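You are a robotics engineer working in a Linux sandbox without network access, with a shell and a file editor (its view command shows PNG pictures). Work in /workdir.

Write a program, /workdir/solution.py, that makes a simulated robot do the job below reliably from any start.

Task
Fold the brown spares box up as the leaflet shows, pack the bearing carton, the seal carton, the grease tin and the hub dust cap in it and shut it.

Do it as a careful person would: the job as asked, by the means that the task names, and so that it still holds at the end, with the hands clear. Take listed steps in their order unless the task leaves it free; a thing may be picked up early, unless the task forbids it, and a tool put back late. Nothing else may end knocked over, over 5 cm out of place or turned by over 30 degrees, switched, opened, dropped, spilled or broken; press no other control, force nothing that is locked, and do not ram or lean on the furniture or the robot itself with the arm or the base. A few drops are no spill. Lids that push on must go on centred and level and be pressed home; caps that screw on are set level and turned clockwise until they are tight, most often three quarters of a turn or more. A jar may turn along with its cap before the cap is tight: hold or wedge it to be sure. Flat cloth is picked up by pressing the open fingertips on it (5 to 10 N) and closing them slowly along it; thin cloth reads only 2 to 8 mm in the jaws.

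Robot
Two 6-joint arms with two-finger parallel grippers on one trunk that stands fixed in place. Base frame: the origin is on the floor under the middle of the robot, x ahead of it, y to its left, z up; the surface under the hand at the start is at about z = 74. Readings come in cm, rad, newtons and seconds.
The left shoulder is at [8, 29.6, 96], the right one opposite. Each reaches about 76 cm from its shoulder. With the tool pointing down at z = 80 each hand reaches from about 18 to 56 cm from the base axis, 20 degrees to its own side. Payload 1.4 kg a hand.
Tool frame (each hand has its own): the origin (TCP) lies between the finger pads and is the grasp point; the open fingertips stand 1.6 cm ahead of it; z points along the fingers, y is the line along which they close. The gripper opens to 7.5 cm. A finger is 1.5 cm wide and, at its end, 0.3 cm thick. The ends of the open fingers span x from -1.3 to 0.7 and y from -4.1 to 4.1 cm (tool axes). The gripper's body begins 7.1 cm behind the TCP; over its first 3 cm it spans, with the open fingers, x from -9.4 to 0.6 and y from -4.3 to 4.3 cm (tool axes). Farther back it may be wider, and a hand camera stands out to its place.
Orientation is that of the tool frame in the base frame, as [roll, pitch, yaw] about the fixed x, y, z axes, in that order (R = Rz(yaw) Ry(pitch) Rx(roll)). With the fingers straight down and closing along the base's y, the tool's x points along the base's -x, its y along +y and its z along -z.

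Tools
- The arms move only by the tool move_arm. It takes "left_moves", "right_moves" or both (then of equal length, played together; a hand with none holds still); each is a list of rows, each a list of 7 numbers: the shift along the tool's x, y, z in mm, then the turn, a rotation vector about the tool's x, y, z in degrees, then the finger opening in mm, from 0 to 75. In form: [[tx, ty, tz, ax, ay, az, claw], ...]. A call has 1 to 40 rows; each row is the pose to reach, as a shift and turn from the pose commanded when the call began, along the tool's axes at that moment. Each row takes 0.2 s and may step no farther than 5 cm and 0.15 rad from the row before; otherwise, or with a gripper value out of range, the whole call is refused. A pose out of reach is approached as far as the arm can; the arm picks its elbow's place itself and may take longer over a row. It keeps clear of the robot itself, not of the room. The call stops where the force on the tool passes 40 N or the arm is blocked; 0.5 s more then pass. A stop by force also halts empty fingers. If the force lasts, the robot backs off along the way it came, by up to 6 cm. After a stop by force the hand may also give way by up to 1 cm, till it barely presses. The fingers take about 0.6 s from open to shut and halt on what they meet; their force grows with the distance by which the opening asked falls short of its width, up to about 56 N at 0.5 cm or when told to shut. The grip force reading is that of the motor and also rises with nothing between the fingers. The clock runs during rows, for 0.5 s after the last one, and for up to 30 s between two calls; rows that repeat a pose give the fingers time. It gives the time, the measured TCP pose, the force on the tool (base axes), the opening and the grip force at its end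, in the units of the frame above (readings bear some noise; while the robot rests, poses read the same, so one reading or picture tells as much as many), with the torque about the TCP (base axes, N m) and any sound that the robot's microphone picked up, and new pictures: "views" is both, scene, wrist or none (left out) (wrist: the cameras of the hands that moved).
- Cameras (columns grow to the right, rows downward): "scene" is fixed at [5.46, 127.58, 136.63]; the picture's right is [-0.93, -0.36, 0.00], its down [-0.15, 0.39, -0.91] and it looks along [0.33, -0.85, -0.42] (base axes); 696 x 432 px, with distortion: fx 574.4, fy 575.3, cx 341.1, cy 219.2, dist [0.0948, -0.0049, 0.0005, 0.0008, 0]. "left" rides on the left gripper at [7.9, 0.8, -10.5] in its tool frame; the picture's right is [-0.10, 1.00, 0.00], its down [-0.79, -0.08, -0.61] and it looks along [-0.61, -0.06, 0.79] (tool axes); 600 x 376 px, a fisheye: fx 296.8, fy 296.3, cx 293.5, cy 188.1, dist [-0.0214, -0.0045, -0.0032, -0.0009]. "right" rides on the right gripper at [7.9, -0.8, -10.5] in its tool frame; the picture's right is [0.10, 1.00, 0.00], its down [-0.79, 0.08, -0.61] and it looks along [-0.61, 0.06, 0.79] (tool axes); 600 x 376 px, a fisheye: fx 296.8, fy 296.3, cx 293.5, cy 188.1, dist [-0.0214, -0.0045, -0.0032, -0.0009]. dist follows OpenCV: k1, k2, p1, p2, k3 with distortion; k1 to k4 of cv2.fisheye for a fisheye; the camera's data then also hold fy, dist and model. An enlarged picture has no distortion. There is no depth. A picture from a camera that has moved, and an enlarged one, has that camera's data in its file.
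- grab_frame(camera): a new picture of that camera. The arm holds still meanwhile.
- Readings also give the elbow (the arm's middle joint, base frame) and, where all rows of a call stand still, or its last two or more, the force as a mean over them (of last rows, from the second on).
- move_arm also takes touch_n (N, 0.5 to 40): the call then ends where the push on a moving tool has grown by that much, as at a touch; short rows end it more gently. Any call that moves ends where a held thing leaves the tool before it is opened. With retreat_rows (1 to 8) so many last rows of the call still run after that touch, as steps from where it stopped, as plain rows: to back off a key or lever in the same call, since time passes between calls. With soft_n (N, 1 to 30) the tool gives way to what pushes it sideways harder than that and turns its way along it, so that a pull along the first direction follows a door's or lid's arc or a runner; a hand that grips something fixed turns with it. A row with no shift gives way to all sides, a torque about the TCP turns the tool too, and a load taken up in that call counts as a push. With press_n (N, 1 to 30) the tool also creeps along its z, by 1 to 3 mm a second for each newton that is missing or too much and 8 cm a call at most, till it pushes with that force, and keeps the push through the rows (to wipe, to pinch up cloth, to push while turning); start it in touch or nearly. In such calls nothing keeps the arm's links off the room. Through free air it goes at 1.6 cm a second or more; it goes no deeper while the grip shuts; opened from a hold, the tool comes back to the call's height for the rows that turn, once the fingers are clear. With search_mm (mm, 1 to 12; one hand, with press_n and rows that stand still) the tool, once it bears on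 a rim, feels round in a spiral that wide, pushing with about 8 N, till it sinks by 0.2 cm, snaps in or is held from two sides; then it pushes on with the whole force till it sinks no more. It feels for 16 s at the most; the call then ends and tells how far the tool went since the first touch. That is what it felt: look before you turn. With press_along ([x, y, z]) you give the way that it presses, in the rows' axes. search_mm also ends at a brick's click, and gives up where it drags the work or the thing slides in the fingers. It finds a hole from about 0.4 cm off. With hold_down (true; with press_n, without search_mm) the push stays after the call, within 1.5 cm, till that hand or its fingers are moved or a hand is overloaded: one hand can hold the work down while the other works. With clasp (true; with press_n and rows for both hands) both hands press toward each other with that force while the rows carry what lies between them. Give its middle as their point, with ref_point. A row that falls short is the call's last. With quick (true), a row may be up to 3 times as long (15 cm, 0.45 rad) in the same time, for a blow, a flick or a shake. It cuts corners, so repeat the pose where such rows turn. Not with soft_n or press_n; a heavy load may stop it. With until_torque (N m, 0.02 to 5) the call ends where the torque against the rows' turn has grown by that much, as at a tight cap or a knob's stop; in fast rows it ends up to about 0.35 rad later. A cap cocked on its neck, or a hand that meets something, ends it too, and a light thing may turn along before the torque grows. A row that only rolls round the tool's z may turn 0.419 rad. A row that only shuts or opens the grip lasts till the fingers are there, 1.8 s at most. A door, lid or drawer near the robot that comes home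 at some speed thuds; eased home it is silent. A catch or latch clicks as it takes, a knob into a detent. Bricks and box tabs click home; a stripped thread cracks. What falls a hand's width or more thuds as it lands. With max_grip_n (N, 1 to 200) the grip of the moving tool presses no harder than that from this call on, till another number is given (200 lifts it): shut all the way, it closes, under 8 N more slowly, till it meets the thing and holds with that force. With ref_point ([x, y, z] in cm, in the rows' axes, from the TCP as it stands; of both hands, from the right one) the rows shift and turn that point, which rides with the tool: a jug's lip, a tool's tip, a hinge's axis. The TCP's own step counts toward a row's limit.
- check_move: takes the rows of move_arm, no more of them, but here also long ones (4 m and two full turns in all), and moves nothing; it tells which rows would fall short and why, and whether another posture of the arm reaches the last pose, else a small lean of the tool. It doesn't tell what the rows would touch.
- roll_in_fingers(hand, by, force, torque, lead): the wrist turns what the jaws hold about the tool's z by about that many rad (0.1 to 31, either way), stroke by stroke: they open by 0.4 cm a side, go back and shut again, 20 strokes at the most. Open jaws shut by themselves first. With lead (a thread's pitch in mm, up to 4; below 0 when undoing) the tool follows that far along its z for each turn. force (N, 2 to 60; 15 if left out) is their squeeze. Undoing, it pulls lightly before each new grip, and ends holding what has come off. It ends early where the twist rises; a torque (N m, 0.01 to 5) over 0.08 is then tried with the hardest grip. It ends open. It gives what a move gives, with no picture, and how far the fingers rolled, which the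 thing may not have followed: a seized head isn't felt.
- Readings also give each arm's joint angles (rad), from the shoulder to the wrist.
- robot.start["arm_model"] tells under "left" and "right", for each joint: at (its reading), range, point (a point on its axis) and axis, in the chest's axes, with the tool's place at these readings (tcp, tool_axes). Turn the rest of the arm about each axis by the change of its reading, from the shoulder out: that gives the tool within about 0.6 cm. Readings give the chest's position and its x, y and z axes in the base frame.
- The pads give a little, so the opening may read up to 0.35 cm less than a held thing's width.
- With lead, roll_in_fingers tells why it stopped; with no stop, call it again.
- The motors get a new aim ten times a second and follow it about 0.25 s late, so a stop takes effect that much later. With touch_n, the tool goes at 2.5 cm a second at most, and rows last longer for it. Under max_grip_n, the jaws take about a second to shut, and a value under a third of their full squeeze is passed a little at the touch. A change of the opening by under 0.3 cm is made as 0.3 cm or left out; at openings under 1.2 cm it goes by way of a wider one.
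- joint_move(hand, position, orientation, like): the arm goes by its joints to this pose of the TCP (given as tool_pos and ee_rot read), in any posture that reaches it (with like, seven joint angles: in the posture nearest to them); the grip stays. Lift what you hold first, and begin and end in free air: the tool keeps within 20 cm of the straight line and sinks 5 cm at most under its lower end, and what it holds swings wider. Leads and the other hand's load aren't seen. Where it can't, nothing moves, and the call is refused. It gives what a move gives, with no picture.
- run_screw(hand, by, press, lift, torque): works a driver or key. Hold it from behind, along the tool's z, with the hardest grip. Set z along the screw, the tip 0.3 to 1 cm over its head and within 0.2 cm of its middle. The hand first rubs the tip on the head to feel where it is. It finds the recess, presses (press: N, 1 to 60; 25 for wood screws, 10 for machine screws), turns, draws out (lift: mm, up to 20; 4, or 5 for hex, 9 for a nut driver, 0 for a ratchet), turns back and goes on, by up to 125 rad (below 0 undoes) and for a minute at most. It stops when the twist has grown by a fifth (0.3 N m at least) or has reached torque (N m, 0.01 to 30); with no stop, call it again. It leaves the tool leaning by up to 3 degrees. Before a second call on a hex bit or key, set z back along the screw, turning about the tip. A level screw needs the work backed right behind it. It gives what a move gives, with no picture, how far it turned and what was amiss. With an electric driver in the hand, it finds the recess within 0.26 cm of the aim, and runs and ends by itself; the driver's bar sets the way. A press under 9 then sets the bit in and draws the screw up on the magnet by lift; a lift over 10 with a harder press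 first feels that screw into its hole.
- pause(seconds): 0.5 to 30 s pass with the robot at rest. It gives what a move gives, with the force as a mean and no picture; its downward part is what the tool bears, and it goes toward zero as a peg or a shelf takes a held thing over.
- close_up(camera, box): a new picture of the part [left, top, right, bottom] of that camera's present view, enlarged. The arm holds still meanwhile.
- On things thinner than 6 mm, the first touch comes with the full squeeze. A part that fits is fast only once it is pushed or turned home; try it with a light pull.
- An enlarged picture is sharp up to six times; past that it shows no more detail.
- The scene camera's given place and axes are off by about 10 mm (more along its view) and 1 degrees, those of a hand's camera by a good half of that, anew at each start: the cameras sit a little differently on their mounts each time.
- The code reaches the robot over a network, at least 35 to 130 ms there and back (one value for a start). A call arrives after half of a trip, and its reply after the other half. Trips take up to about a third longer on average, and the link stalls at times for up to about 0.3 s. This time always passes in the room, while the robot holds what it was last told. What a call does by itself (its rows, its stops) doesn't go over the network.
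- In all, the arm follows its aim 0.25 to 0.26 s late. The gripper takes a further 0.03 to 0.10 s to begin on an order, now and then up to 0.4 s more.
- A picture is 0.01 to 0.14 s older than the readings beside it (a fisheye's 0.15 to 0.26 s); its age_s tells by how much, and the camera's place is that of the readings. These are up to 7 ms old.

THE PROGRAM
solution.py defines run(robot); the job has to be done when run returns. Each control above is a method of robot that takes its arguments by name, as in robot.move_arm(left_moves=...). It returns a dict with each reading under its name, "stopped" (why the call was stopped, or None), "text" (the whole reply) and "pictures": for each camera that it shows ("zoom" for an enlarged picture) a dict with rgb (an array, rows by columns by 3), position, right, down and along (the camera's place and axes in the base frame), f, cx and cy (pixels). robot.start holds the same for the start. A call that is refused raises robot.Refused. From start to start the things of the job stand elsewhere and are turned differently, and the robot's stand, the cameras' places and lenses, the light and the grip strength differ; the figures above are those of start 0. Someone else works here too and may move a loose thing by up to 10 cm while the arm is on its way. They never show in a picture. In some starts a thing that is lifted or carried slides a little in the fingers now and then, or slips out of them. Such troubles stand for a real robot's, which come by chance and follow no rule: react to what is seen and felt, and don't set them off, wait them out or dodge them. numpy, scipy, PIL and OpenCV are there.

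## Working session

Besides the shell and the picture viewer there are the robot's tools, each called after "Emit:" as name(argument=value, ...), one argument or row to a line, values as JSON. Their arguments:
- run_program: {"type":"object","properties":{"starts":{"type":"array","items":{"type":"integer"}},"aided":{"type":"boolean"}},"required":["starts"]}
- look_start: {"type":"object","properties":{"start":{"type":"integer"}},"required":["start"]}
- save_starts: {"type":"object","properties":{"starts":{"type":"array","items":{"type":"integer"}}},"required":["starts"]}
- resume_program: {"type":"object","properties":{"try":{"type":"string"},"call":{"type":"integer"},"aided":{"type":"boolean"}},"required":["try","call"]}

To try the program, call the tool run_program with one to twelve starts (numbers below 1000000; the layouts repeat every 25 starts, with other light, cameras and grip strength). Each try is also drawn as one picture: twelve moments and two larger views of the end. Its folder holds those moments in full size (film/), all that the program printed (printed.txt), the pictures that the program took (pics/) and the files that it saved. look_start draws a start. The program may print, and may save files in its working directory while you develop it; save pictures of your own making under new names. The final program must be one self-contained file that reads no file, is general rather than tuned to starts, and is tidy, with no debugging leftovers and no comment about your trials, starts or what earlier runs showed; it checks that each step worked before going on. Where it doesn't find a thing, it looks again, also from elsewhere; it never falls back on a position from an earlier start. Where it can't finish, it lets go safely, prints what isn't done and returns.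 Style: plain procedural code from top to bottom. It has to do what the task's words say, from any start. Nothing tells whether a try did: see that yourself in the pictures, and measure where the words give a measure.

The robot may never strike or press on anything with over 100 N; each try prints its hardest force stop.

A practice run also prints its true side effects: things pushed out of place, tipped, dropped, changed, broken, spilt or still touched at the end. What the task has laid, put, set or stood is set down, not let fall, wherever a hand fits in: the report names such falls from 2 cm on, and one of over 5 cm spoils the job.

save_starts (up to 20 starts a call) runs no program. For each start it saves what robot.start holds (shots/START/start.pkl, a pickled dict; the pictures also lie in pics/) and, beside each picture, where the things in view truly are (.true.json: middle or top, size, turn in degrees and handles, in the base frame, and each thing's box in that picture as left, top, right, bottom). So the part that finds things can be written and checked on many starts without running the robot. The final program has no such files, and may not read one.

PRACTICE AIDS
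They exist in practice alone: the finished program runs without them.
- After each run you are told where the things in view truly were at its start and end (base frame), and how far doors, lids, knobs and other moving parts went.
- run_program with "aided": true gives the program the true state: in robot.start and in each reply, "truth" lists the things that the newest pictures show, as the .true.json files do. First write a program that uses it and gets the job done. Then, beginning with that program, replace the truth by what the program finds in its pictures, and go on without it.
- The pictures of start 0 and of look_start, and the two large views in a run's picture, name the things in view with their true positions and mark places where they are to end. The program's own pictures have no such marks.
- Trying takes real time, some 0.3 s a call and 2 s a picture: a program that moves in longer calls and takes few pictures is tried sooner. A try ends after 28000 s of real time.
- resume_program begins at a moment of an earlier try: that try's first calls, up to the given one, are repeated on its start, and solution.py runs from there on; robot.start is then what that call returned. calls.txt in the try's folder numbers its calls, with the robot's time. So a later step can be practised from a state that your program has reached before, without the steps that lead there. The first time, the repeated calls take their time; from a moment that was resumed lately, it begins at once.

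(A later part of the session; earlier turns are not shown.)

```bash
cd /workdir && cat src/c_find.py
```

```text
# ---------------------------------------------------------------- following the box while it is folded

PLAIN = dict(f=300.0, cx=400.0, cy=230.0)


def plain_view(hand):
    """A new picture with straight lines kept straight, and which of its pixels show the room rather than the fingers."""
    picture, arm = snap(hand), ARM[hand]
    if "unwarp" not in arm:
        rays = np.stack([*np.meshgrid(np.arange(800) - PLAIN["cx"], np.arange(460) - PLAIN["cy"]), np.full((460, 800), PLAIN["f"])], -1)
        arm["unwarp"] = project(picture, np.eye(4), rays).astype(np.float32)
    free = cv2.remap(np.ones(picture["rgb"].shape[:2], np.uint8), arm["unwarp"], None, cv2.INTER_NEAREST)
    for finger in np.split(finger_balls(opening(hand)), 2):
        points = [ball[:3] + ball[3] * way for ball in finger for way in (X, Y, Z, -X, -Y, -Z, 1.7 * np.sign(ball[1]) * Y + X)]
        cv2.fillConvexPoly(free, cv2.convexHull(project(PLAIN, arm["mount"], points).astype(np.int32)), 0)
    free[380:] = free[312:, 280:520] = 0
    return dict(PLAIN, rgb=cv2.remap(picture["rgb"], arm["unwarp"], None, cv2.INTER_LINEAR), free=cv2.erode(free, np.ones((5, 5))),
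                camera=picture["camera"])


def ramp(value, low, high):
    return np.clip((value - low) / (high - low), 0, 1)


def leave_out(view, corners):
    outline = project(view, view["camera"], corners)
    cv2.fillConvexPoly(view["free"], cv2.convexHull(np.clip(outline, -3000, 3000).astype(np.int32)), 0)


def box_view(hand):
    """A plain view with +1 where it shows card and -1 where it shows the table; the parts are left out."""
    view = plain_view(hand)
    for name, part in PARTS.items():
        if "place" in part:
            leave_out(view, part_corners(name, part["place"]))
    r, g, b = np.moveaxis(cv2.blur(view["rgb"].astype(np.float32), (3, 3)), -1, 0)
    warmth = (r - b) / (r + b + 20)
    view["signs"] = (ramp(warmth, 0.05, 0.13) * (r < 1.9 * g) - ramp(-warmth, 0.02, 0.08)) * view["free"]
    return view


def cover(signs, outlines):
    """The sum of the signs under convex outlines (pixels), and the number of pixels there."""
    mask = np.zeros(signs.shape, np.uint8)
    for outline in outlines:
        cv2.fillConvexPoly(mask, cv2.convexHull((16 * np.clip(outline, -3000, 3000)).astype(np.int32)), 1, shift=4)
    area = cv2.countNonZero(mask)
    return cv2.mean(signs, mask)[0] * area, area


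def box_cover(views, place, angles, key="signs"):
    frames, frame = panel_frames(angles), box_frame(place)
    slabs = [carry(frame @ frames[name], panel["slab"]) for name, panel in PANELS.items()]
    cuts = np.cumsum([len(slab) for slab in slabs])[:-1]
    return sum(cover(view[key], np.split(project(view, view["camera"], np.vstack(slabs)), cuts))[0] for view in views)


def climb(score, best, steps, rounds):
    """Raise a score by trying steps along each number, halving the steps in each round."""
    best, steps = np.array(best, float), np.diag(steps)
    value = score(best)
    for _ in range(rounds):
        before = None
        while before is None or np.any(before != best):
            before = best
            for step in [*steps, *-steps, None]:
                trial = 2 * best - before if step is None else best + step
                new = score(trial)
                if new > value:
                    best, value = trial, new
        steps = steps / 2
    return best, value


def fit_box(views, names=()):
    """The box's place and the angles of the named panels that match its outline in the views best."""
    frame, known = on_table(*BOX["place"]), np.array([BOX["angles"][name] for name in names], float)
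    in_a_row = all(PANELS[name]["crease"][0] == 0 for name in names)
    summed = np.tri(len(names)) if in_a_row else np.eye(len(names))  # panels in a row are searched by their angles to the table
    single = np.linalg.inv(summed)

    def state(values):
        middle = carry(frame, [values[0], values[1] + 6, 0])
        yaw = BOX["place"][2] + values[2]
        return np.r_[(middle - about(Z, yaw) @ (6 * Y))[:2], yaw], {**BOX["angles"], **dict(zip(names, single @ values[3:]))}

    def score(values):
        return box_cover(views, *state(values)) - 2 * np.abs(single @ values[3:] - known).sum() - 15 * np.abs(values[:3]).sum()

    fits = []
    for angles in (known, 0 * known, 0 * known + 88) if names else (known,):
        values = np.r_[0, 0, 0, summed @ angles]
        for _ in range(2):
            values[:3] = climb(lambda place: score(np.r_[place, values[3:]]), values[:3], (3, 3, 8), 4)[0]
            for i, way in enumerate(summed.T):
                values = max([values] + [values + np.r_[0, 0, 0, (angle - single[i] @ values[3:]) * way]
                                         for angle in range(-18, 110, 6)], key=score)
        fits.append(climb(score, values, (0.4, 0.4, 1.2) + (4,) * len(names), 4))
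    return state(max(fits, key=lambda fit: fit[1])[0])


def viewpoint(hand, target, height, distances):
    """A free pose from which a hand's camera sees a point at a slant, above its fingers."""
    things = cKDTree(obstacles())
    for distance, turned in product(distances, (0, -25, 25)):
        heading = about(Z, bearing(hand, target) + turned * SIDE[hand])
        rotation = heading @ about(Y, 20 - np.degrees(np.arctan2(distance, height))) @ DOWN
        sight = height * Z - distance * heading @ X
        tool = pose(target + sight, rotation) @ pose(-ARM[hand]["mount"][:3, 3])
        q, past_body = solve(hand, tool), target[0] + sight[0] * (BODY_TOP - target[2]) / height > BODY_FRONT + 2
        if past_body and slack(q) > 0.1 and clearance(hand, q, 7.5, things)[0] > 2:
            return tool
    return rest_pose(hand)


def look(*names):
    """Look at the box with both hands' cameras; update its place and the angles of the named panels."""
    for height in (30, 38, 24):
        for hand in sorted(HANDS, key=lambda hand: ARM[hand]["aim"][2, 3]):
            swing(hand, viewpoint(hand, carry(box_frame(), (0, 6, 3)), height, (26, 32, 20, 38, 14, 8, 2)), rest=2)
        views = [box_view(hand) for hand in HANDS]
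        place, angles = fit_box(views, names)
        seen = box_cover([dict(view, free=view["free"].astype(np.float32)) for view in views], place, angles, "free")
        share = box_cover(views, place, angles) / max(seen, 1)
        judge(views, names, place, angles, share)  # dev
        if seen > 20000 and share > 0.7:
            BOX.update(place=place, angles=angles)
            return
    raise Failed("the box was not found")


def check_box(hand):
    """Make sure by one picture that the box still lies where it was seen."""
    view = box_view(hand)
    place, angles = fit_box([view])
    gain = box_cover([view], place, angles) - box_cover([view], BOX["place"], angles)
    print(f"    check {hand} {np.round(place - BOX['place'], 1)} gain {gain:.0f}")  # dev
    if gain > 3000 and np.linalg.norm((place - BOX["place"]) * (1, 1, 0.3)) > (1.3 if angles["lid"] < 10 else 2.2):
        raise Failed("the box has moved")


# ---------------------------------------------------------------- finding the parts

def part_maps(view, xs, ys, slope):
    """On a level grid: where the view reaches, what isn't bare table, what isn't card either, and each part's colour."""
    eye, grid = view["camera"][:3, 3], np.stack(np.meshgrid(xs, ys, indexing="ij"), -1)
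    frames = panel_frames(BOX["angles"])
    for name, panel in PANELS.items():
        corners = carry(box_frame() @ frames[name], panel["corners"])
        if corners[:, 2].max() > TABLE + 8 and carry(inverse(view["camera"]), corners)[:, 2].min() > 1:
            leave_out(view, corners + 0.2 * (corners - corners.mean(0)))
    for name, part in PARTS.items():
        if "packed" in part:
            leave_out(view, part_corners(name, part["place"]))
    rgb = cv2.GaussianBlur(top_view(view, xs, ys, TABLE + 1.5).astype(np.float32), (0, 0), 0.7)
    free = top_view(dict(view, rgb=view["free"].astype(np.float32)), xs, ys, TABLE + 1.5) > 0.99
    free &= (np.linalg.norm(grid - eye[:2], axis=-1) < slope * (eye[2] - TABLE)) & (grid[..., 0] > BODY_FRONT + 1.5)
    free = cv2.erode(free.astype(np.uint8), np.ones((3, 3))) > 0
    r, g, b = np.moveaxis(rgb, -1, 0)
    light = r + g + b + 30
    tone = np.stack([(r - b) / light, (2 * g - r - b) / light, 0.12 * np.log(light)], -1)
    card, table = card_and_table(rgb)
    table &= free
    usual = np.median(tone[table], 0) if table.any() else np.zeros(3)
    coarse = (int(np.ptp(ys) / 1.5), int(np.ptp(xs) / 1.5))
    ground = median_filter(cv2.resize(np.where(table[..., None], tone, usual), coarse, interpolation=cv2.INTER_AREA), (11, 11, 1))
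    warm, green, bright = np.moveaxis(tone - cv2.resize(ground, (len(ys), len(xs))), -1, 0)
    busy = ramp(np.sqrt(warm ** 2 + green ** 2 + np.maximum(bright, 0) ** 2), 0.025, 0.05)
    card &= free & (cKDTree(box_dots()[:, :2]).query(grid, distance_upper_bound=6)[0] < 6)
    if card.any():  # in warm light bright metal is brownish too, but paler
        card &= tone[..., 0] > 0.6 * np.median(tone[card, 0])
    card = cv2.dilate(cv2.morphologyEx(card.astype(np.uint8), cv2.MORPH_OPEN, np.ones((5, 5))), np.ones((3, 3)))
    colours = [ramp(-tone[..., 1], 0.08, 0.16) * (r > b), ramp(-warm, 0.04, 0.1), ramp(green, 0.08, 0.2)]  # red, blue, green
    maps = {name: 2 * colour - 0.3 for name, colour in zip(PARTS, colours)}
    maps["hub dust cap"] = 0.3 * ramp(bright, 0.02, 0.06) - sum(colours)
    maps.update(free=1, busy=busy, thing=busy * (1 - card))
    return {key: (layer * free).astype(np.float32) for key, layer in maps.items()}


def blob_score(name, maps, step):
    """How much each place looks like a part: a patch of its size and colour with bare ground round it."""
    radius = np.hypot(*np.meshgrid(*[np.arange(-int(6 / step), int(6 / step) + 1) * step] * 2))
    rim = 4.5 if PARTS[name]["square"] else 3.6
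    ring, total = (radius > rim) & (radius < rim + 1.3), {key: sum(layers[key] for layers in maps) for key in ("free", "thing", name)}

    def spread(layer, where):
        return cv2.filter2D(layer.astype(np.float32), -1, where / where.sum(), borderType=cv2.BORDER_CONSTANT)

    def mean(key, where):
        return spread(total[key], where) / np.maximum(spread(total["free"], where), 0.8)

    unseen = 1 - spread(total["free"] > 0, ring)
    return mean("thing", radius < 2.2) - 2.5 * mean("thing", ring) - 0.8 * unseen + np.minimum(2 * mean(name, radius < 3.2), 0.5)


def survey():
    """Look over the table from several places, and from more if a part is missing.

    Notes where the table is bare, where the parts that are not yet packed lie and which hand is to take them."""
    xs, ys, maps = np.arange(14, 86, 0.4), np.arange(-72, 72, 0.4), []
    grid = np.stack(np.meshgrid(xs, ys, indexing="ij"), -1)
    for places in (((26, 42, 1, 10), (26, 14, 1, 0), (44, 10, 14, 0), (44, 40, 14, 5)),
                   ((24, 52, 1, 25), (38, 52, 8, 20), (48, 27, 20, 0), (36, 2, 14, -20))):
        for hand in HANDS:
            to_rest(OTHER[hand])
            for x, y, lean, heading in places:
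                tip = [x, y * SIDE[hand], 99]
                swing(hand, hand_pose(hand, tip, lean, 0, heading * SIDE[hand] - bearing(hand, tip)), 75, rest=2)
                maps.append(part_maps(plain_view(hand), xs, ys, 1.7))
        to_rest(HANDS[-1])
        taken, missing = np.zeros(grid.shape[:2], bool), []
        for name, part in PARTS.items():
            if "packed" not in part:
                known = np.linalg.norm(grid - part["place"][:2], axis=-1) < 3.5 if "place" in part else 0
                score = np.where(taken, 0, blob_score(name, maps, 0.4) + (-0.3 if part.get("missed") else 0.2) * known)
                best = np.unravel_index(score.argmax(), score.shape)
                print(f"  survey {name} {grid[best].round(1)} {score[best]:.2f} next {score[np.linalg.norm(grid - grid[best], axis=-1) > 5].max():.2f}")  # dev
                if score[best] < (0.9 if len(maps) == 8 else 0.6):
                    missing.append(name)
                    continue
                part["place"] = np.r_[grid[best], 0]
            taken |= np.linalg.norm(grid - part["place"][:2], axis=-1) < 5
        if not missing:
            break
    else:
        raise Failed(f"the {missing[0]} was not found")
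    busy = 2 * sum(layers["busy"] for layers in maps) >= sum(layers["free"] for layers in maps)
    STATE["busy"] = cKDTree(grid[median_filter(busy, 5) & ~taken])
    if not any("packed" in part for part in PARTS.values()):
        for i, part in enumerate(sorted(PARTS.values(), key=lambda part: -part["place"][1])):
            part["hand"] = HANDS[i // 2]


def on_floor(place):
    """A place on the table as x and y of the box frame."""
    return carry(inverse(box_frame()), np.r_[place[:2], TABLE])[:2]


def is_inside(place):
    x, y = on_floor(place)
    return abs(x) < 6.3 and -6.5 < y < 6.8


def sight_part(name, search):
    """Measure a part's place in one picture of its hand's camera, searching round the known place or only at it."""
    part, step = PARTS[name], 0.15
    view, start = plain_view(part["hand"]), part["place"]
    xs, ys = (np.arange(-16, 16, step) + start[i] for i in (0, 1))
    maps, grid = part_maps(view, xs, ys, 6), np.stack(np.meshgrid(xs, ys, indexing="ij"), -1)
    signs, eye = 2 * maps["thing"] - maps["free"], view["camera"][:3, 3]

    def covered(place):
        rays = part_corners(name, place) - eye
        spots = eye + rays * (TABLE + 1.5 - eye[2]) / rays[:, 2:]
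        return cover(signs, [(spots[:, 1::-1] - (ys[0], xs[0])) / step])

    if search:
        score = blob_score(name, [maps], step) - 0.01 * np.linalg.norm(grid - start[:2], axis=-1)
        start = np.r_[grid[np.unravel_index(score.argmax(), score.shape)], 0]
    place, value = max((climb(lambda place: covered(place)[0], start + turned * Z, (0.6, 0.6, 10), 4)
                        for turned in ((0, 30, 60) if search and part["square"] else (0,))), key=lambda fit: fit[1])
    judge_part(name, view, place, score.max() if search else 0, value / max(covered(place)[1], 1))  # dev
    least = (0.1 if is_inside(place) else 0.4) * covered(place)[1]  # in the box, the walls may hide some of it
    if value <= least or (score.max() < 0.6 if search else np.linalg.norm((place - start)[:2]) > 2):
        return False
    part["place"] = place
    return True


def find_part(name):
    """Look down on a part from above and measure its place."""
    part, hand = PARTS[name], PARTS[name]["hand"]
    for height in (30, 24):
        swing(hand, viewpoint(hand, np.r_[part["place"][:2], TABLE + 1], height, (10, 15, 20, 25, 30, 36, 4, -2, -7)), 75, rest=2)
        part["missed"] = not sight_part(name, True)
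        if not part["missed"]:
            return
    raise Failed(f"the {name} is not where it was")
```

```bash
cd /workdir && cat src/e_run.py
```

```text
# ---------------------------------------------------------------- carrying the parts

def part_grip(place, heading, lean):
    """Pose of jaws round a part that lies on the table, the fingers leaning toward a heading."""
    return backed(pose([place[0], place[1], TABLE + 0.85 + 0.005 * lean], about(Z, heading) @ about(Y, -lean) @ DOWN), 1.1)


def grip_room(hand, tool, dots):
    """How well a grip suits an arm, the way in and out and the room for the open fingers counted."""
    fingers = finger_balls(7.2)
    spare = min(np.min(cdist(carry(backed(tool, back), fingers[:, :3]), dots).min(1) - fingers[:, 3]) for back in (0, 2, 4))
    return min(3, 4 * (spare + 0.5), *(room(hand, near, dots) for near in (tool, raised(tool, 3), backed(tool, 7))))


def best_grip(name):
    """The margin, heading and lean of the best grip on a part."""
    part = PARTS[name]
    hand, place, dots = part["hand"], part["place"], obstacles(name)
    dots = np.vstack([dots[0], dots[(np.linalg.norm(dots[:, :2] - place[:2], axis=1) < 30) & (dots[:, 2] > TABLE + 0.5)]])
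    home, grips = bearing(hand, place), []
    faces = place[2] + np.arange(0, 360, 90) if part["square"] else home + np.arange(-90, 91, 30)
    for face, askew, lean in product(faces, (0, 10, -10, 18, -18) if part["square"] else (0,), (12, 20, 30, 40, 48)):
        aside = abs(wrap(face + askew - home))
        if aside < 100:
            margin = grip_room(hand, part_grip(place, face + askew, lean), dots)
            grips.append((margin - 0.03 * lean - 0.1 * abs(askew) - 0.005 * aside, margin, face + askew, lean))
    return max(grips)[1:]


def top_of(name):
    return np.r_[PARTS[name]["place"][:2], TABLE + PARTS[name]["height"]]


def drag(name, poses, way, length):
    """Press the fingertips on a part, in the roomiest of some poses, and slide it along a way."""
    hand, dots = PARTS[name]["hand"], obstacles()
    shift, fingers = pose((length + 2) * way), finger_balls(7.5)[:, :3]  # the robot keeps open fingers off its body
    tool = max(poses, key=lambda tool: min(2, from_body(carry(tool, fingers)).min() - 2.5,
                                           *(room(hand, near, dots) for near in (tool, raised(tool, 3), shift @ tool))))
    end = shift @ tool
    print("  drag", name, np.round(way, 2), round(length, 1), np.round(tool[:3, 2], 2), np.round(tool[:3, 0], 2), [round(room(hand, near, dots), 1) for near in (tool, raised(tool, 3), end)])  # dev
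    swing(hand, raised(tool, 3), 0)
    go({hand: [tool, (tool, 0, -5 * Z), (tool, 0, 2 * way - 5 * Z), end, (end, 0, 0 * Z), raised(end, 4)]}, speed=5)
    PARTS[name]["place"][:2] += length * way[:2]


def pull_in(name):
    """Slide a part that is too far to grip toward the shoulder."""
    hand, top = PARTS[name]["hand"], top_of(name)
    way = -about(Z, bearing(hand, top)) @ X
    drag(name, [hand_pose(hand, top + 0.5 * way, lean, 0, roll) for lean in (40, 48, 58, 68) for roll in (0, 90, -90)], way, 8)


def pull_out(name):
    """Slide a part that is too near to the robot's body away from it, past the other things."""
    top, others = top_of(name), cKDTree(obstacles(name)[:, :2])
    ways = [about(Z, heading) @ X for heading in (0, 20, -20, 40, -40)]
    way = max(ways, key=lambda way: min(5, others.query(top[:2] + way[:2] * (NEAR_LIMIT + 2 - top[0]) / way[0])[0]))
    poses = [backed(pose(top, about(Y, tilt) @ about(Z, heading) @ DOWN), 1.6)
             for tilt in (20, 28, 34, 40) for heading in (0, 20, -20, 40, -40, 60, -60)]
    drag(name, poses, way, (NEAR_LIMIT + 2 - top[0]) / way[0])


def take(name):
    """Go to a part, looking again when the fingers are just above it, and grip it. Gives the grip's lean."""
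    part = PARTS[name]
    hand = part["hand"]
    to_rest(OTHER[hand])
    for _ in range(5):
        find_part(name)
        margin, heading, lean = best_grip(name)
        print(f"  grip {name} {margin:.1f} {wrap(heading - bearing(hand, part['place'])):.0f} {lean}")  # dev
        if margin < 0 and span(hand, part["place"]) > 55:
            pull_in(name)
            continue
        if margin < 1 and part["place"][0] < NEAR_LIMIT:
            pull_out(name)
            continue
        if margin < -2:
            raise Failed(f"there is no room to grip the {name}")
        grip, above = part_grip(part["place"], heading, lean), 3.2 / np.cos(np.radians(lean))
        swing(hand, backed(grip, 8))
        go({hand: [backed(grip, above)]}, speed=6, rest=2)
        if sight_part(name, False):
            grip = part_grip(part["place"], heading, lean)
            go({hand: [backed(grip, back) for back in (above - 0.5, 0.9, 0.4, 0.15, 0)]}, speed=6, rest=1)
            go({hand: [(grip, 0)]}, speed=30, rest=4, max_grip_n=20)
            if holds(name):
                return lean
            go({hand: [(grip, 75)]}, speed=30, rest=2)
        go({hand: [backed(grip, 8)]})
    raise Failed(f"the {name} could not be gripped")


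def holds(name):
    return -0.5 < opening(PARTS[name]["hand"]) - PARTS[name]["width"] < 1.0


def set_down(name, tool):
    hand = PARTS[name]["hand"]
    go({hand: [raised(tool, 1)]}, speed=6)
    go({hand: [(tool, 0, -3 * Z), tool, tool, (tool, 0, 0 * Z)]}, speed=3, rest=1)
    held = holds(name)
    go({hand: [(tool, min(10 * PARTS[name]["width"] + 8, 75))]}, speed=30, rest=2, may_stop=True)
    go({hand: [raised(tool, 8 if span(hand, tool[:3, 3]) < 55 else 4)]})
    ARM[hand]["load"] = np.zeros((0, 4))
    if not held:
        raise Failed(f"the {name} slipped out of the fingers")


def carry_part(name, goal, height):
    """Carry a gripped part at a height to a pose and set it down; if the way is barred, put it back."""
    part, hand = PARTS[name], PARTS[name]["hand"]
    grip = ARM[hand]["aim"]
    corners = carry(inverse(grip), part_corners(name, part["place"])[::1 if part["square"] else 3])
    ARM[hand]["load"], STATE["taking"] = np.c_[corners, np.full(len(corners), 0.3)], name
    lifted = raised(grip, height if span(hand, part["place"]) < 55 else 3)
    try:
        go({hand: [lifted]})
        swing(hand, raised(goal, height), rest=2)
        if holds(name) and height > 5:
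            check_box(hand)
    except Failed:
        if holds(name):
            swing(hand, lifted)
            set_down(name, grip)
        raise
    finally:
        STATE["taking"] = None
    if not holds(name):
        raise Failed(f"the {name} slipped out of the fingers")
    set_down(name, goal)
    moved = goal @ inverse(grip) @ on_table(*part["place"])
    part["place"] = np.array([moved[0, 3], moved[1, 3], np.degrees(np.arctan2(moved[1, 0], moved[0, 0]))])


def park(name):
    """Set a part down beside the robot, out of the way of the folding and within easy reach."""
    part, hand, swept = PARTS[name], PARTS[name]["hand"], swept_ground()
    to_rest(OTHER[hand])
    find_part(name)
    if swept.query(part["place"][:2])[0] > 7 and span(hand, part["place"]) < 52:
        return
    lean = take(name)
    others = [other["place"][:2] for other in PARTS.values() if other is not part]
    dots, spots = box_dots(), []
    for spot in product(range(24, 60), SIDE[hand] * np.arange(32, 60)):
        spare = min(swept.query(spot)[0] - 5, 1.5 * (STATE["busy"].query(spot)[0] - 3), cdist([spot], others).min() - 8,
                    0.5 * (54 - span(hand, spot)), room(hand, part_grip(spot, bearing(hand, spot), lean), dots[::20]), 4)
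        spots.append((spare - 0.02 * np.linalg.norm(spot - part["place"][:2]), spot))
    spot = max(spots)[1]
    print("  park", name, np.round(max(spots)[0], 1), np.array(spot))  # dev
    carry_part(name, part_grip(spot, bearing(hand, spot), lean), 3.5)


def pack(name):
    """Set a part down in its quarter of the floor: the front hand fills the front row, the other the back row."""
    part, hand = PARTS[name], PARTS[name]["hand"]
    try:
        lean = take(name)
    except Failed:
        if part["missed"] or not is_inside(part["place"]):
            raise
        back_off()
        part["packed"] = on_floor(part["place"])  # it has slipped into the box, and there it may stay
        return
    in_front = hand == BOX["hands"][0]
    column = sum(other["hand"] == hand and "packed" in other for other in PARTS.values())
    spot, way = np.array([7 * column - 3.5, -3.8 if in_front else 3.4]), from_box(Y if in_front else -X)
    goal = part_grip(carry(box_frame(), [*spot, 0]), np.degrees(np.arctan2(way[1], way[0])), lean)
    below = [other["height"] for other in PARTS.values() if "packed" in other and np.linalg.norm(other["packed"] - spot) < 5.3]
    carry_part(name, raised(goal, 0.3 + max(below, default=0)), 7.5)
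    if not sight_part(name, False):
        find_part(name)
    if not is_inside(part["place"]):
        raise Failed(f"the {name} is not in the box")
    part["packed"] = spot


def move_part(name, step):
    """Do a step with a part; after a mishap find the box and the parts again and start the step anew."""
    for _ in range(5):
        try:
            return step(name)
        except Failed as failure:
            print(f"Trying again: {failure}.")
            back_off()
            look()
            survey()
    raise Failed(f"the {name} could not be moved")


# ---------------------------------------------------------------- the steps of the leaflet

EARS = ("near back ear", "near front ear", "far front ear", "far back ear")
LID_ROW = ("back wall", "lid", "lid flap")


def stand_up(name, station):
    """Fold a side wall or a lid wing upright. Like each step below, it does one thing and tells whether all was done already."""
    if BOX["angles"][name] > 82:
        return True
    if not is_at(station):
        slide_to(station)
    elif lift(name):
        crease(name)


def lift_inner_wall():
    """Lift the inner wall's edge while the ears are not yet in the hand's way."""
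    if is_at(FOR_FRONT):
        return lift("inner wall")
    slide_to(FOR_FRONT)


def fold_ears():
    names = [name for name in EARS if BOX["angles"][name] < 55]
    if not names:
        return True
    if not is_at(FOR_FRONT):
        slide_to(FOR_FRONT)
    elif names == [EARS[-1]]:
        turn_ears(names, BOX["hands"][1])
    else:
        turn_ears([name for name in names if name != EARS[-1]], BOX["hands"][0])


def fold_front():
    if BOX["angles"]["front wall"] > 82 and BOX["angles"]["wall top"] > 70:
        BOX["angles"].update(LATCHED)
        return True
    if not is_at(FOR_FRONT):
        slide_to(FOR_FRONT)
    elif BOX["angles"]["front wall"] > 25:
        roll_over()
    elif lift("inner wall"):
        raise_front()


def fold_back():
    back, lid, flap = (BOX["angles"][name] for name in LID_ROW)
    if back > 12 and back + lid + flap > 75:
        return True
    if not is_at(FOR_LID):
        slide_to(FOR_LID)
    elif lift("lid flap"):
        raise_lid()


def shut():
    back, lid = BOX["angles"]["back wall"], BOX["angles"]["lid"]
    if back > 80 and back + lid > 175:
        return True
    if back > 70 and back + lid > 162:  # the flap is in, but not yet home
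        press_lid()
    elif STATE.pop("lid tried", False):  # a wing may have caught on a side wall that leans in
        for name in SIDES:
            slide_to(FOR_LID, [name])
    elif not is_at(FOR_LID):
        slide_to(FOR_LID)
    else:
        shut_lid()
        STATE["lid tried"] = True


def work(what, panels, step, *arguments):
    """Go on with a step, looking at the box and the panels after each move, until it is seen to be done."""
    for _ in range(12):
        try:
            if step(*arguments):
                return
            look(*panels)
        except Failed as failure:
            print(f"Trying again: {failure}.")
            STATE["out of reach"] = "reach" in str(failure)
            back_off()
            look(*panels)
    raise Failed(f"{what} could not be done")


def fold_box():
    calibrate()
    survey()
    for name in sorted(PARTS, key=lambda name: -abs(PARTS[name]["place"][1])):
        move_part(name, park)
    look()
    for side in ("near", "far"):
        work(f"the {side} side wall", (f"{side} side", f"{side} front ear", f"{side} back ear"), stand_up, f"{side} side", FOR_SIDES)
    work("lifting the inner wall", ("inner wall",), lift_inner_wall)
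    work("the ears", EARS, fold_ears)
    work("the front wall", ("front wall", "inner wall"), fold_front)
    for name in ("far lid wing", "near lid wing"):
        work(f"the {name}", (name,), stand_up, name, FOR_WINGS)
    work("the back wall", LID_ROW, fold_back)


def pack_parts():
    for name in sorted(PARTS, key=lambda name: BOX["hands"].index(PARTS[name]["hand"])):
        move_part(name, pack)


def shut_box():
    look(*LID_ROW)
    work("shutting the lid", LID_ROW, shut)


def run(robot):
    start_arms(robot)
    to_do = {"folding the box": fold_box, "packing the parts": pack_parts, "shutting the box": shut_box}
    try:
        for what in list(to_do):
            to_do[what]()
            del to_do[what]
        print("The box is folded, packed and shut.")
    except Exception as failure:
        print(f"Not done: {', '.join(to_do)}, because {failure}.")
        back_off()
    for hand in HANDS:
        try:
            to_rest(hand)
        except Failed as failure:
            print(f"The {hand} hand stays where it is: {failure}.")
```

```bash
cd /workdir && cat dev/build.sh dev/dry dev/L dev/ed.py; cat dev/dbg.py; ls runs | tail -60 | tr '\n' ' '
```

```text
#!/bin/bash
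# build.sh ['python lines']  -> solution.py with dev hooks ; build.sh final -> clean
cd /workdir
if [ "$1" = final ]; then cat src/*.py | grep -v "# dev$" > solution.py; else (cat src/*.py dev/dbg.py; if [ -f "$1" ]; then cat "$1"; else echo "$1"; fi) > solution.py; fi
python3 -m py_compile solution.py && cat src/*.py | grep -v "# dev$" > dev/sol.py
#!/bin/bash
# dev/dry start [tail] [exp]: dry-run of the built program
cd /workdir; cat src/*.py dev/dbg.py ${3:-/dev/null} > /tmp/dry_solution_$1.py && cd /tmp && OMP_NUM_THREADS=1 OPENBLAS_NUM_THREADS=1 DRY=$1 python3 -c "
import runpy,types,pickle
g=runpy.run_path('/tmp/dry_solution_$1.py'); g['run'](types.SimpleNamespace(start=pickle.load(open('/workdir/shots/$1/start.pkl','rb'))))" 2>&1 | uniq | cut -c1-200 | tail -${2:-200}
#!/usr/bin/env python3
# dev/L run first last : calls of a run
import sys,glob,pickle,numpy as np
sys.path.insert(0,'/workdir/dev')
from sol import *
d=pickle.load(open(glob.glob(f'/workdir/runs/{sys.argv[1]}*')[0]+'/log.pkl','rb'))
g=lambda v,n=1:' '.join(f'{x:.{n}f}' for x in v)
for e in d['log']:
    if int(sys.argv[2])<=e['n']<=int(sys.argv[3]) and 'time_s' in e['r'] and e['name']!='grab_frame':
        r=e['r']; F=inverse(on_table(*e['box']['place'])@np.diag([e['box']['mirror'],1,1,1])) if len(sys.argv)<5 else np.eye(4)
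        for h in HANDS:
            m=e['args'].get(h+'_moves')
            if m or e['args'].get('hand')==h:
                T,A=F@e['tool'][h],F@e['aim'][h]
                print(e['n'],f"t{r['time_s']:.0f}",h[0],len(m or []),'tip',g(carry(T,1.6*Z)),'aim',g(carry(A,1.6*Z)),'rot',g(np.degrees(turn_vector(T[:3,:3]@A[:3,:3].T)),0),'F',g(F[:3,:3]@r[h+'_wrist_force'],0),'o',r[h+'_opening'],'q',g(np.delete(r[h+'_joint angles'],2),2),(r['stopped'] or '')[:60])
def sub(f,a,b,n=1):
    s=open(f).read(); assert s.count(a)==n,(f,a,s.count(a)); open(f,'w').write(s.replace(a,b))
A,B,C,D,R=('/workdir/src/'+x for x in ('a_arm.py','b_see.py','c_find.py','d_fold.py','e_run.py'))

# ---- development hooks
import pickle, time, os, sys, builtins, json, traceback, glob
DRY=os.environ.get('DRY')
LOG=[]; MARKS={}; SKIP=[]; TRUE={}; SEEN=[]
_out=open('out.txt','w')
def print(*a,**k):
    builtins.print(*a,file=sys.stdout if DRY else _out,flush=True)
def _copy(x): return pickle.loads(pickle.dumps(x))
class _Packed:
    def __init__(s,a,kind): s.b=cv2.imencode(kind,a,[cv2.IMWRITE_JPEG_QUALITY,96,cv2.IMWRITE_JPEG_SAMPLING_FACTOR,cv2.IMWRITE_JPEG_SAMPLING_FACTOR_444] if kind=='.jpg' else [])[1]
    def __reduce__(s): return eval,("__import__('cv2').imdecode(b,-1)",{'b':s.b})
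def _light(r):
    if not r.get('pictures'): return r
    return dict(r,pictures={k:dict(p,rgb=_Packed(p['rgb'],'.jpg')) for k,p in r['pictures'].items()})
_call=call
def call(name,**a):
    STATE['n']=STATE.get('n',0)+1
    r=_call(name,**a)
    for l in r.get('text','').splitlines():
        if 'heard' in l: print('  ~',STATE['n'],l[:120])
    for x in r.get('truth') or []: TRUE[x['name']]=dict(x,n=STATE['n'])
    LOG.append(dict(n=STATE['n'],name=name,args=a,r=_light(r),aim={h:ARM[h]['aim'] for h in HANDS},cmd={h:ARM[h]['command'] for h in HANDS},tool={h:tool_now(h) for h in HANDS},cams={c:camera_now(c) for c in ('scene',)+HANDS} if 'mount' in ARM['right'] else None,box=_copy(BOX)))
    return r
def _state():
    s={k:v for k,v in STATE.items() if k!='robot'}; s['reading']={k:v for k,v in s['reading'].items() if k!='pictures'}
    return _copy(dict(ARM={h:{k:v for k,v in ARM[h].items() if k!='unwarp'} for h in HANDS},BOX=BOX,PARTS=PARTS,STATE=s))
def mark(name):
    STATE['stage']=name; MARKS[STATE.get('n',0)]=_state()
def restore(robot,run,n):
    d=pickle.load(open(glob.glob(f'/workdir/runs/{run}*')[0]+'/marks.pkl','rb')); m=d['marks'][n]
    ARM.update(m['ARM']); BOX.update(m['BOX']); STATE.update(m['STATE']); PARTS.update(m['PARTS']); STATE['robot']=robot
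    if not isinstance(BOX.get('pinched'),dict): BOX['pinched']={k:int(k in BOX.get('pinched',())) for k in PANELS}
    robot.start['pictures']=d['pictures']; SKIP[:]=[STATE['stage']]; MARKS.update({k:v for k,v in d['marks'].items() if k<=n})
def save():
    pickle.dump(dict(marks=MARKS,pictures=STATE['robot'].start['pictures']),open('marks.pkl','wb'))
    pickle.dump(dict(log=LOG,seen=SEEN,start=STATE['robot'].start,**_state()),open('log.pkl','wb'))
SHORT={'near front ear':'nFe','far front ear':'fFe','near back ear':'nBe','far back ear':'fBe','near side':'nS','far side':'fS','front wall':'F','wall top':'top','inner wall':'inn','back wall':'B','lid':'lid','lid flap':'flap','far lid wing':'fW','near lid wing':'nW'}
def true_name(name):
    a,b=('right','left')[::BOX['mirror']]
    return 'brown spares box '+name.replace('near',a).replace('far',b)
def true_box(age=12):
    t=TRUE.get('brown spares box'); n=STATE['n']
    place=np.array([*t['centre'][:2],t['yaw']]) if t and n-t['n']<age else None
    return place,{k:TRUE[true_name(k)]['now'] for k in SHORT if true_name(k) in TRUE and n-TRUE[true_name(k)]['n']<age}
def truth_line(age=1):
    place,ang=true_box(age); t=TRUE.get('brown spares box')
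    return (f"box {place[0]},{place[1]},{place[2]:.0f} "+(f"tilt {t['tilt']} " if t['tilt'] else '') if place is not None else '')+' '.join(f'{SHORT[k]}={v:.0f}' for k,v in ang.items() if abs(v)>3 and abs(v-BOX['angles'][k])>3)
def gauge():
    if 'gauge' not in STATE:
        t=true_box(999)[0]
        STATE['gauge']=np.eye(4) if t is None else on_table(*BOX['place'])@inverse(on_table(*t))
        print('gauge',np.round(BOX['place']-t,1) if t is not None else None)
    return STATE['gauge']
def gauged(p):
    F=gauge()@on_table(*p); return np.array([F[0,3],F[1,3],np.degrees(np.arctan2(F[1,0],F[0,0]))])
def _pack(v): return dict({k:x for k,x in v.items() if k!='signs'},rgb=_Packed(v['rgb'],'.jpg'),free=_Packed(v['free'],'.png'))
def judge(views,names,place,angles,share):
    t,ang=true_box(); t=None if t is None else gauged(t)
    SEEN.append(dict(kind='box',n=STATE['n'],views=[_pack(v) for v in views],names=names,before=_copy(BOX),parts=_copy(PARTS),place=place,angles=angles,true=(t,ang)))
    e='' if t is None else 'err %.1f,%.1f,%.1f'%(*(place-t)[:2],wrap(place[2]-t[2]))
    print(f"[{STATE['n']}] t{STATE['reading']['time_s']:.0f} {STATE.get('stage')}: {place[0]:.1f},{place[1]:.1f},{wrap(place[2]):.0f} {e} sh {share:.2f}",' '.join(f"{SHORT[k]}={angles[k]:.0f}({ang.get(k,np.nan):.0f})" for k in SHORT if k in names or abs(angles[k]-ang.get(k,angles[k]))>7))
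def judge_part(name,view,place,score,quality):
    t=TRUE.get(name); t=gauged([*t['centre'][:2],t['yaw']]) if t and t['n']==STATE['n'] else None
    SEEN.append(dict(kind='part',n=STATE['n'],views=[_pack(view)],name=name,before=_copy(BOX),parts=_copy(PARTS),place=place,true=t))
    e='' if t is None else 'err %.1f,%.1f,%.0f'%(*(place-t)[:2],(place[2]-t[2]+45)%90-45 if PARTS[name]['square'] else 0)
    print(f"[{STATE['n']}] {name} {place[0]:.1f},{place[1]:.1f} {e} score {score:.2f} q {quality:.2f}")
def show(name,w):
    print('  way',name,*([w['hand'],w['toward'].astype(int).tolist()[:2],w['lean'],w['shift']] if 'hand' in w else []),round(w['margin'],1))
def tell(label='',who=HANDS,cam='scene'):
    if not STATE.get('verbose',VERBOSE): return
    r=call('grab_frame',camera=cam); R=STATE['reading']
    F=inverse(box_frame())
    def one(h):
        q=read_joints(h); tau=STIFFNESS*(joint_angles(h,ARM[h]['command'])-q); w=np.array([1/.5,1/1.4,1/.9,1/.12,1/.09,1/.09])
        force=np.linalg.lstsq(leverage(h,q,ARM[h]['touch'])*w[:,None],tau*w,rcond=None)[0]
        T=F@tool_now(h)
        g=lambda v,n:' '.join(f'{x:.{n}f}' for x in v)
        return f"{h[0]} tip({g(carry(T,ARM[h]['touch']),1)}) F({g(F[:3,:3]@force,0)}) o{R[h+'_opening']}"
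    print(f"    ({STATE['n']}) {label}: {truth_line()} |",*[one(h) for h in HANDS if h in who and tool_now(h)[2,3]<92])
    return r
VERBOSE=True
def peek(hand,at,r=2.0):
    return enlarge(hand,carry(box_frame(),[np.add(at,[a,b,c]) for a in(-r,r) for b in(-r,r) for c in (-r/2,r/2)]))
if DRY:
    sys.path.insert(0,'/workdir/dev')
    import coll
    def audit(tracks):
        n=max(map(len,tracks.values())); worst={}
        def note(k,v):
            if v<worst.get(k[0],(1e9,))[0]: worst[k[0]]=(round(float(v),2),k[1])
        for i in range(0,n):
            c={}
            for h in HANDS:
                q,g=(tracks[h][min(i,len(tracks[h])-1)][:2] if h in tracks else (ARM[h]['q'],ARM[h]['grip']))
                c[h]=a=coll.capsules(globals(),h,q,g/10)
                if h in tracks:
                    m=np.minimum(q-JOINT_RANGE[:,0],JOINT_RANGE[:,1]-q); note(('slack',f'{h[0]} J{m.argmin()+1} row{i}/{n}'),m.min())
                    d=coll.platform(a); note(('body',f'{h[0]} {coll.NAMES[a[3][d.argmin()]]} row{i}/{n}'),d.min())
                    w=true_tool(h,q,0)@inverse(chain(h,q)[0]); d=np.minimum(carry(w,a[0])[:,2],carry(w,a[1])[:,2])-a[2]-TABLE; d[a[3]==0]=99
                    note(('table',f'{h[0]} {coll.NAMES[a[3][d.argmin()]]} row{i}/{n}'),d.min())
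            d=coll.arm_arm(c['left'],c['right']); a,b=np.unravel_index(d.argmin(),d.shape)
            note(('arms',f"{coll.NAMES[c['left'][3][a]]}-{coll.NAMES[c['right'][3][b]]} row{i}/{n}"),d.min())
        bad={k:v for k,v in worst.items() if v[0]<dict(slack=0.015,body=1.5,table=0.2,arms=1.5)[k]}
        if bad:
            f=sys._getframe(1); where=[]
            while f:
                if f.f_code.co_name not in('play','go','swing','<module>','audit') and 'solution' in f.f_code.co_filename: where.append(f'{f.f_code.co_name}:{f.f_lineno}')
                f=f.f_back
            print('  ! '+' '.join(where[:2]),bad)
    _play=play
    def play(tracks,**o):
        audit(tracks); return _play(tracks,**o)
    def call(name,**a):
        R=dict(STATE['reading'],stopped=None,text=''); STATE['n']=STATE.get('n',0)+1
        for h in HANDS:
            T=chain(h,ARM[h]['q'])[0]
            R.update({h+'_tool_pos':T[:3,3],h+'_ee_rot':Rotation.from_matrix(T[:3,:3]).as_euler('xyz'),h+'_opening':ARM[h]['grip']/10,h+'_finger_force':10})
        R['time_s']=R['time_s']+0.6+0.2*len(a.get('left_moves') or a.get('right_moves') or [])
        STATE['clicks']=2
        STATE['reading']=R; return R
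    tell=peek=snap=save=check_box=expect_card=lambda *a,**k:None
    holds=sight_part=lambda *a:True
    def _things():
        o={}
        for f in glob.glob(f'/workdir/shots/{DRY}/pics/*.true.json'):
            t=json.load(open(f))
            for x in (t['things'] if isinstance(t,dict) else t): o[x['name']]=x
        return o
    def calibrate():
        t=_things()['brown spares box']
        BOX.update(pinched=dict.fromkeys(PANELS,0),angles=dict.fromkeys(PANELS,0.0),place=np.array([*t['centre'][:2],t['yaw']]))
        BOX["mirror"] = 1 if np.cos(np.radians(BOX["place"][2])) < 0 else -1
        BOX["hands"] = HANDS[::BOX["mirror"]]
        for h in HANDS:
            ARM[h]["mount"] = inverse(read_tool(h)) @ camera_pose(STATE["robot"].start["pictures"][h]); swing(h,rest_pose(h))
        STATE['gauge']=np.eye(4); print('box',BOX['place'],BOX['mirror'])
    def survey():
        for k,x in _things().items():
            if k in PARTS and 'place' not in PARTS[k]: PARTS[k]['place']=np.array([*x['centre'][:2],x['yaw']]); print(' ',k,PARTS[k]['place'])
        for i,p in enumerate(sorted(PARTS.values(),key=lambda p:-p['place'][1])): p.setdefault('hand',HANDS[i//2])
        c=carry(box_frame(),8*Y)[1]; STATE['busy']=cKDTree([(x,y) for x in range(14,90) for y in (max(c-57,-68),min(c+60,70))])
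    def look(*names):
        for hand in sorted(HANDS, key=lambda hand: ARM[hand]["aim"][2, 3]):
            v=viewpoint(hand, carry(box_frame(), (0, 6, 3)), 30,(26, 32, 20, 38, 14, 8, 2))
            if gap(v,rest_pose(hand))[0]<0.01: print('  ! no viewpoint',hand)
            swing(hand, v, rest=2)
        print(f"[{STATE['n']}] t{STATE['reading']['time_s']:.0f} {STATE.get('stage')}",np.round(BOX['place'],1))
    _shut_lid=shut_lid
    def shut_lid():
        _shut_lid(); BOX['angles'].update({'back wall':89,'lid':90})
    _pinch_up=pinch_up
    def pinch_up(name):
        _pinch_up(name); BOX['angles'][name]=26; return True
def _skipping(f,after=None):
    def g(*a):
        if SKIP: return
        f(*a)
        if after: after()
    return g
calibrate=_skipping(calibrate,lambda:(gauge(),mark('survey')))
_survey=survey
def survey():
    if SKIP and SKIP[0]!='survey': return
    SKIP.clear(); _survey()
    for k in PARTS:
        if k in TRUE:
            e=PARTS[k]['place'][:2]-gauged([*TRUE[k]['centre'][:2],0])[:2]
            if np.abs(e).max()>1: print('  survey err',k,e.round(1))
look=_skipping(look)
_work=work
STOP=[]
def _staged(what,step):
    def marked(*a):
        mark(what)
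        if what in STOP: raise KeyboardInterrupt
        return step(*a)
    return marked
def work(what,panels,step,*a):
    if SKIP and SKIP[0]!=what: return
    SKIP.clear(); _work(what,panels,_staged(what,step),*a)
_move_part=move_part
def move_part(name,step):
    what=f'{step.__name__} {name}'
    if SKIP and SKIP[0]!=what: return
    SKIP.clear(); print(f"[{STATE['n']}]",what); _move_part(name,_staged(what,step))
_run=run; _start_arms=start_arms
RESUME=None
def start_arms(robot):
    if RESUME: restore(robot,*RESUME)
    else: _start_arms(robot)
def run(robot):
    t=time.process_time()
    try: _run(robot); tell('end')
    except KeyboardInterrupt: print('stopped at',STATE['stage'],STATE['n'])
    except Exception: print(traceback.format_exc()[-1500:])
    finally: save(); print('calls',STATE['n'],'t',round(STATE['reading']['time_s']),'cpu',round(time.process_time()-t))
075_start7016 075_start7018 075_start7020 075_start7021 075_start7023 076_start7002 077_start7002 078_start0 078_start1 078_start2 079_start1 079_start15 079_start2 079_start20 080_start1 080_start15 080_start2 080_start20 081_start8001 081_start8002 081_start8005 081_start8007 081_start8010 081_start8012 081_start8015 081_start8017 081_start8019 081_start8020 081_start8023 081_start8024 082_start8000 082_start8003 082_start8004 082_start8006 082_start8008 082_start8009 082_start8011 082_start8013 082_start8014 082_start8016 082_start8018 082_start8021 083_start120520 083_start250002 083_start305510 083_start424217 083_start47218 083_start56404 083_start633301 083_start777706 083_start8022 083_start812345 083_start91313 083_start999999 084_start120520 084_start305510 084_start8020 084_start812345 085_start120520 086_start120520 
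```

```bash
cd /workdir && for d in runs/08[123]_*; do echo "== $d"; grep -v "^$" $d/printed.txt | head -20 | cut -c1-200; done 2>/dev/null | head -200
```

```text
== runs/081_start8001
Trying again: a move was cut short: stopped in row 3 (right hand): the force on the tool passed its limit at 40 N (the readings are from after the stop); the commanded pose is now the measured one.
The box is folded, packed and shut.
== runs/081_start8002
The box is folded, packed and shut.
== runs/081_start8005
The box is folded, packed and shut.
== runs/081_start8007
The box is folded, packed and shut.
== runs/081_start8010
The box is folded, packed and shut.
== runs/081_start8012
The box is folded, packed and shut.
== runs/081_start8015
The box is folded, packed and shut.
== runs/081_start8017
The box is folded, packed and shut.
== runs/081_start8019
The box is folded, packed and shut.
== runs/081_start8020
Trying again: a move was cut short: out of reach.
The box is folded, packed and shut.
== runs/081_start8023
The box is folded, packed and shut.
== runs/081_start8024
The box is folded, packed and shut.
== runs/082_start8000
The box is folded, packed and shut.
== runs/082_start8003
The box is folded, packed and shut.
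== runs/082_start8004
The box is folded, packed and shut.
== runs/082_start8006
The box is folded, packed and shut.
== runs/082_start8008
The box is folded, packed and shut.
== runs/082_start8009
The box is folded, packed and shut.
== runs/082_start8011
The box is folded, packed and shut.
== runs/082_start8013
Trying again: a move was cut short: stopped in row 6 (left hand): the force on the tool passed its limit at 40 N (the readings are from after the stop); the commanded pose is now the measured one.
Trying again: the bearing carton slipped out of the fingers.
The box is folded, packed and shut.
== runs/082_start8014
The box is folded, packed and shut.
== runs/082_start8016
The box is folded, packed and shut.
== runs/082_start8018
Trying again: the hub dust cap slipped out of the fingers.
Trying again: the grease tin slipped out of the fingers.
The box is folded, packed and shut.
== runs/082_start8021
The box is folded, packed and shut.
== runs/083_start120520
Trying again: a move was cut short: out of reach.
Trying again: the box has moved.
the left hand is at the end of its reach
Trying again: the box has moved.
the left hand is at the end of its reach
Trying again: the box has moved.
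the left hand is at the end of its reach
Trying again: the box has moved.
the left hand is at the end of its reach
Trying again: the box has moved.
the left hand is at the end of its reach
Trying again: the box has moved.
the left hand is at the end of its reach
Trying again: the box has moved.
the left hand is at the end of its reach
Trying again: the box has moved.
the left hand is at the end of its reach
Trying again: the box has moved.
the left hand is at the end of its reach
Trying again: the box has moved.
== runs/083_start250002
The box is folded, packed and shut.
== runs/083_start305510
Trying again: a move was cut short: stopped in row 1 (left hand): the force on the tool passed its limit at 40 N (the readings are from after the stop); the commanded pose is now the measured one.
The box is folded, packed and shut.
== runs/083_start424217
The box is folded, packed and shut.
== runs/083_start47218
The box is folded, packed and shut.
== runs/083_start56404
Trying again: a move was cut short: stopped in row 6 (left hand): the force on the tool passed its limit at 40 N (the readings are from after the stop); the commanded pose is now the measured one.
Trying again: the grease tin slipped out of the fingers.
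The box is folded, packed and shut.
== runs/083_start633301
The box is folded, packed and shut.
== runs/083_start777706
Trying again: a move was cut short: stopped in row 6 (left hand): the force on the tool passed its limit at 40 N (the readings are from after the stop); the commanded pose is now the measured one.
The box is folded, packed and shut.
== runs/083_start8022
Trying again: the grease tin slipped out of the fingers.
The box is folded, packed and shut.
== runs/083_start812345
Trying again: a move was cut short: stopped in row 1 (left hand): the force on the tool passed its limit at 40 N (the readings are from after the stop); the commanded pose is now the measured one.
the left hand is at the end of its reach
the left hand is at the end of its reach
The box is folded, packed and shut.
== runs/083_start91313
Trying again: the hub dust cap slipped out of the fingers.
The box is folded, packed and shut.
== runs/083_start999999
Trying again: the bearing carton slipped out of the fingers.
The box is folded, packed and shut.
```

```bash
cd /workdir && ls runs/082_start8013 && head -5 runs/082_start8013/calls.txt | cut -c1-300; for d in 081_start8001 082_start8013 083_start305510 083_start56404 083_start777706 083_start812345; do echo "== $d"; grep -n -i "stop\|passed" runs/$d/calls.txt | head -5 | cut -c1-260; done
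```

```text
calls.txt
film
film.png
pics
printed.txt
solution.py
1 3.6 s move_arm
2 6.9 s move_arm
3 10.7 s move_arm
4 10.8 s grab_frame
5 14.0 s move_arm
== 081_start8001
== 082_start8013
== 083_start305510
== 083_start56404
== 083_start777706
== 083_start812345
```

```bash
cd /workdir && for d in 084_start812345 084_start305510 084_start8020 084_start120520; do echo "== $d"; grep -n "way\|cut short\|Trying\|reach" runs/$d/out.txt | cut -c1-150 | head -40; done
```

```text
== 084_start812345
41:  way near side right [0, -1] 0 -4 5.6
45:  way near side right [0, -1] 15 4 3.7
49:  way far side right [0, -1] 0 -4 6
53:  way far side right [0, -1] 15 -4 3.6
57:  way near side left [0, 1] 0 0 6
58:  way far side right [0, -1] 15 -4 6
61:  way inner wall left [-1, 0] 8 -2 5.7
81:cut short: stopped in row 18 (left hand): the held thing left the tool; the commanded pose is now the measured one
88:  way near side left [0, 1] -15 4 3.9
89:  way far side left [0, 1] 30 0 6
92:  way far lid wing left [0, 1] 14 -3.5 6
96:  way far lid wing left [0, 1] 30 0 -1.5
100:  way near lid wing left [0, 1] 14 -3.5 6
104:  way near lid wing left [0, 1] 15 -3.5 -1.9
107:cut short: stopped in row 2 (left hand): the force on the tool passed its limit at 40 N (the readings are from after the stop); the commanded pose
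108:Trying again: a move was cut short: stopped in row 2 (left hand): the force on the tool passed its limit at 40 N (the readings are from after the 
109:the left hand is at the end of its reach
110:the left hand is at the end of its reach
== 084_start305510
38:  way near side left [0, -1] 0 -4 5.6
42:  way near side left [0, -1] 15 4 4.7
46:  way far side left [0, -1] 0 -4 6
50:  way far side left [0, -1] 15 0 3.6
54:  way near side left [0, -1] 0 0 6
55:  way far side left [0, -1] 15 -4 6
58:  way inner wall right [-1, 0] 8 -2 5.7
78:cut short: stopped in row 1 (right hand): the held thing left the tool; the commanded pose is now the measured one
85:  way near side right [0, 1] -15 4 4.0
86:  way far side right [0, 1] 30 0 6
89:  way far lid wing right [0, 1] 14 -3.5 6
92:cut short: stopped in row 9 (right hand): the held thing left the tool; the commanded pose is now the measured one
94:  way far lid wing right [0, 1] 30 0 -1.5
98:  way near lid wing right [0, 1] 14 -3.5 6
102:  way near lid wing right [0, 1] 15 -3.5 -1.3
== 084_start8020
44:  way near side right [0, -1] 8 0 6
47:cut short: stopped in row 4 (right hand): the held thing left the tool; the commanded pose is now the measured one
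49:  way near side right [0, -1] 15 0 3.3
53:  way far side right [0, -1] 0 -4 6
56:cut short: stopped in row 9 (right hand): the held thing left the tool; the commanded pose is now the measured one
58:  way far side right [0, -1] 15 -4 3.6
62:  way near side left [0, 1] 0 0 6
63:  way far side right [0, -1] 15 -4 6
66:  way inner wall left [-1, 0] 8 -2 5.7
68:cut short: stopped in row 4 (left hand): the held thing left the tool; the commanded pose is now the measured one
87:cut short: stopped in row 1 (left hand): the held thing left the tool; the commanded pose is now the measured one
94:  way near side left [0, 1] -15 4 4.0
95:  way far side left [0, 1] 30 0 6
98:  way far lid wing left [0, 1] 14 -3.5 6
102:  way far lid wing left [0, 1] 30 0 -1.5
106:  way near lid wing left [0, 1] 14 -3.5 6
110:  way near lid wing left [0, 1] 30 0 -1.8
== 084_start120520
41:  way near side right [0, -1] 8 0 6
45:  way near side right [0, -1] 15 0 3.2
49:  way far side right [0, -1] 0 -4 6
52:cut short: stopped in row 9 (right hand): the held thing left the tool; the commanded pose is now the measured one
54:  way far side right [0, -1] 15 -4 3.5
58:  way near side left [0, 1] 0 0 6
59:  way far side right [0, -1] 15 -4 6
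62:  way inner wall left [-1, 0] 8 -2 5.7
82:cut short: stopped in row 18 (left hand): the held thing left the tool; the commanded pose is now the measured one
84:cut short: stopped in row 6 (left hand): the held thing left the tool; the commanded pose is now the measured one
90:  way near side left [0, 1] -15 4 4.1
91:  way far side left [0, 1] 30 0 6
94:  way far lid wing left [0, 1] 14 -3.5 6
97:cut short: stopped in row 9 (left hand): the held thing left the tool; the commanded pose is now the measured one
99:  way far lid wing left [0, 1] 30 0 -1.5
103:  way near lid wing left [0, 1] 8 -3.5 6
107:  way near lid wing left [0, 1] 30 0 -1.9
```

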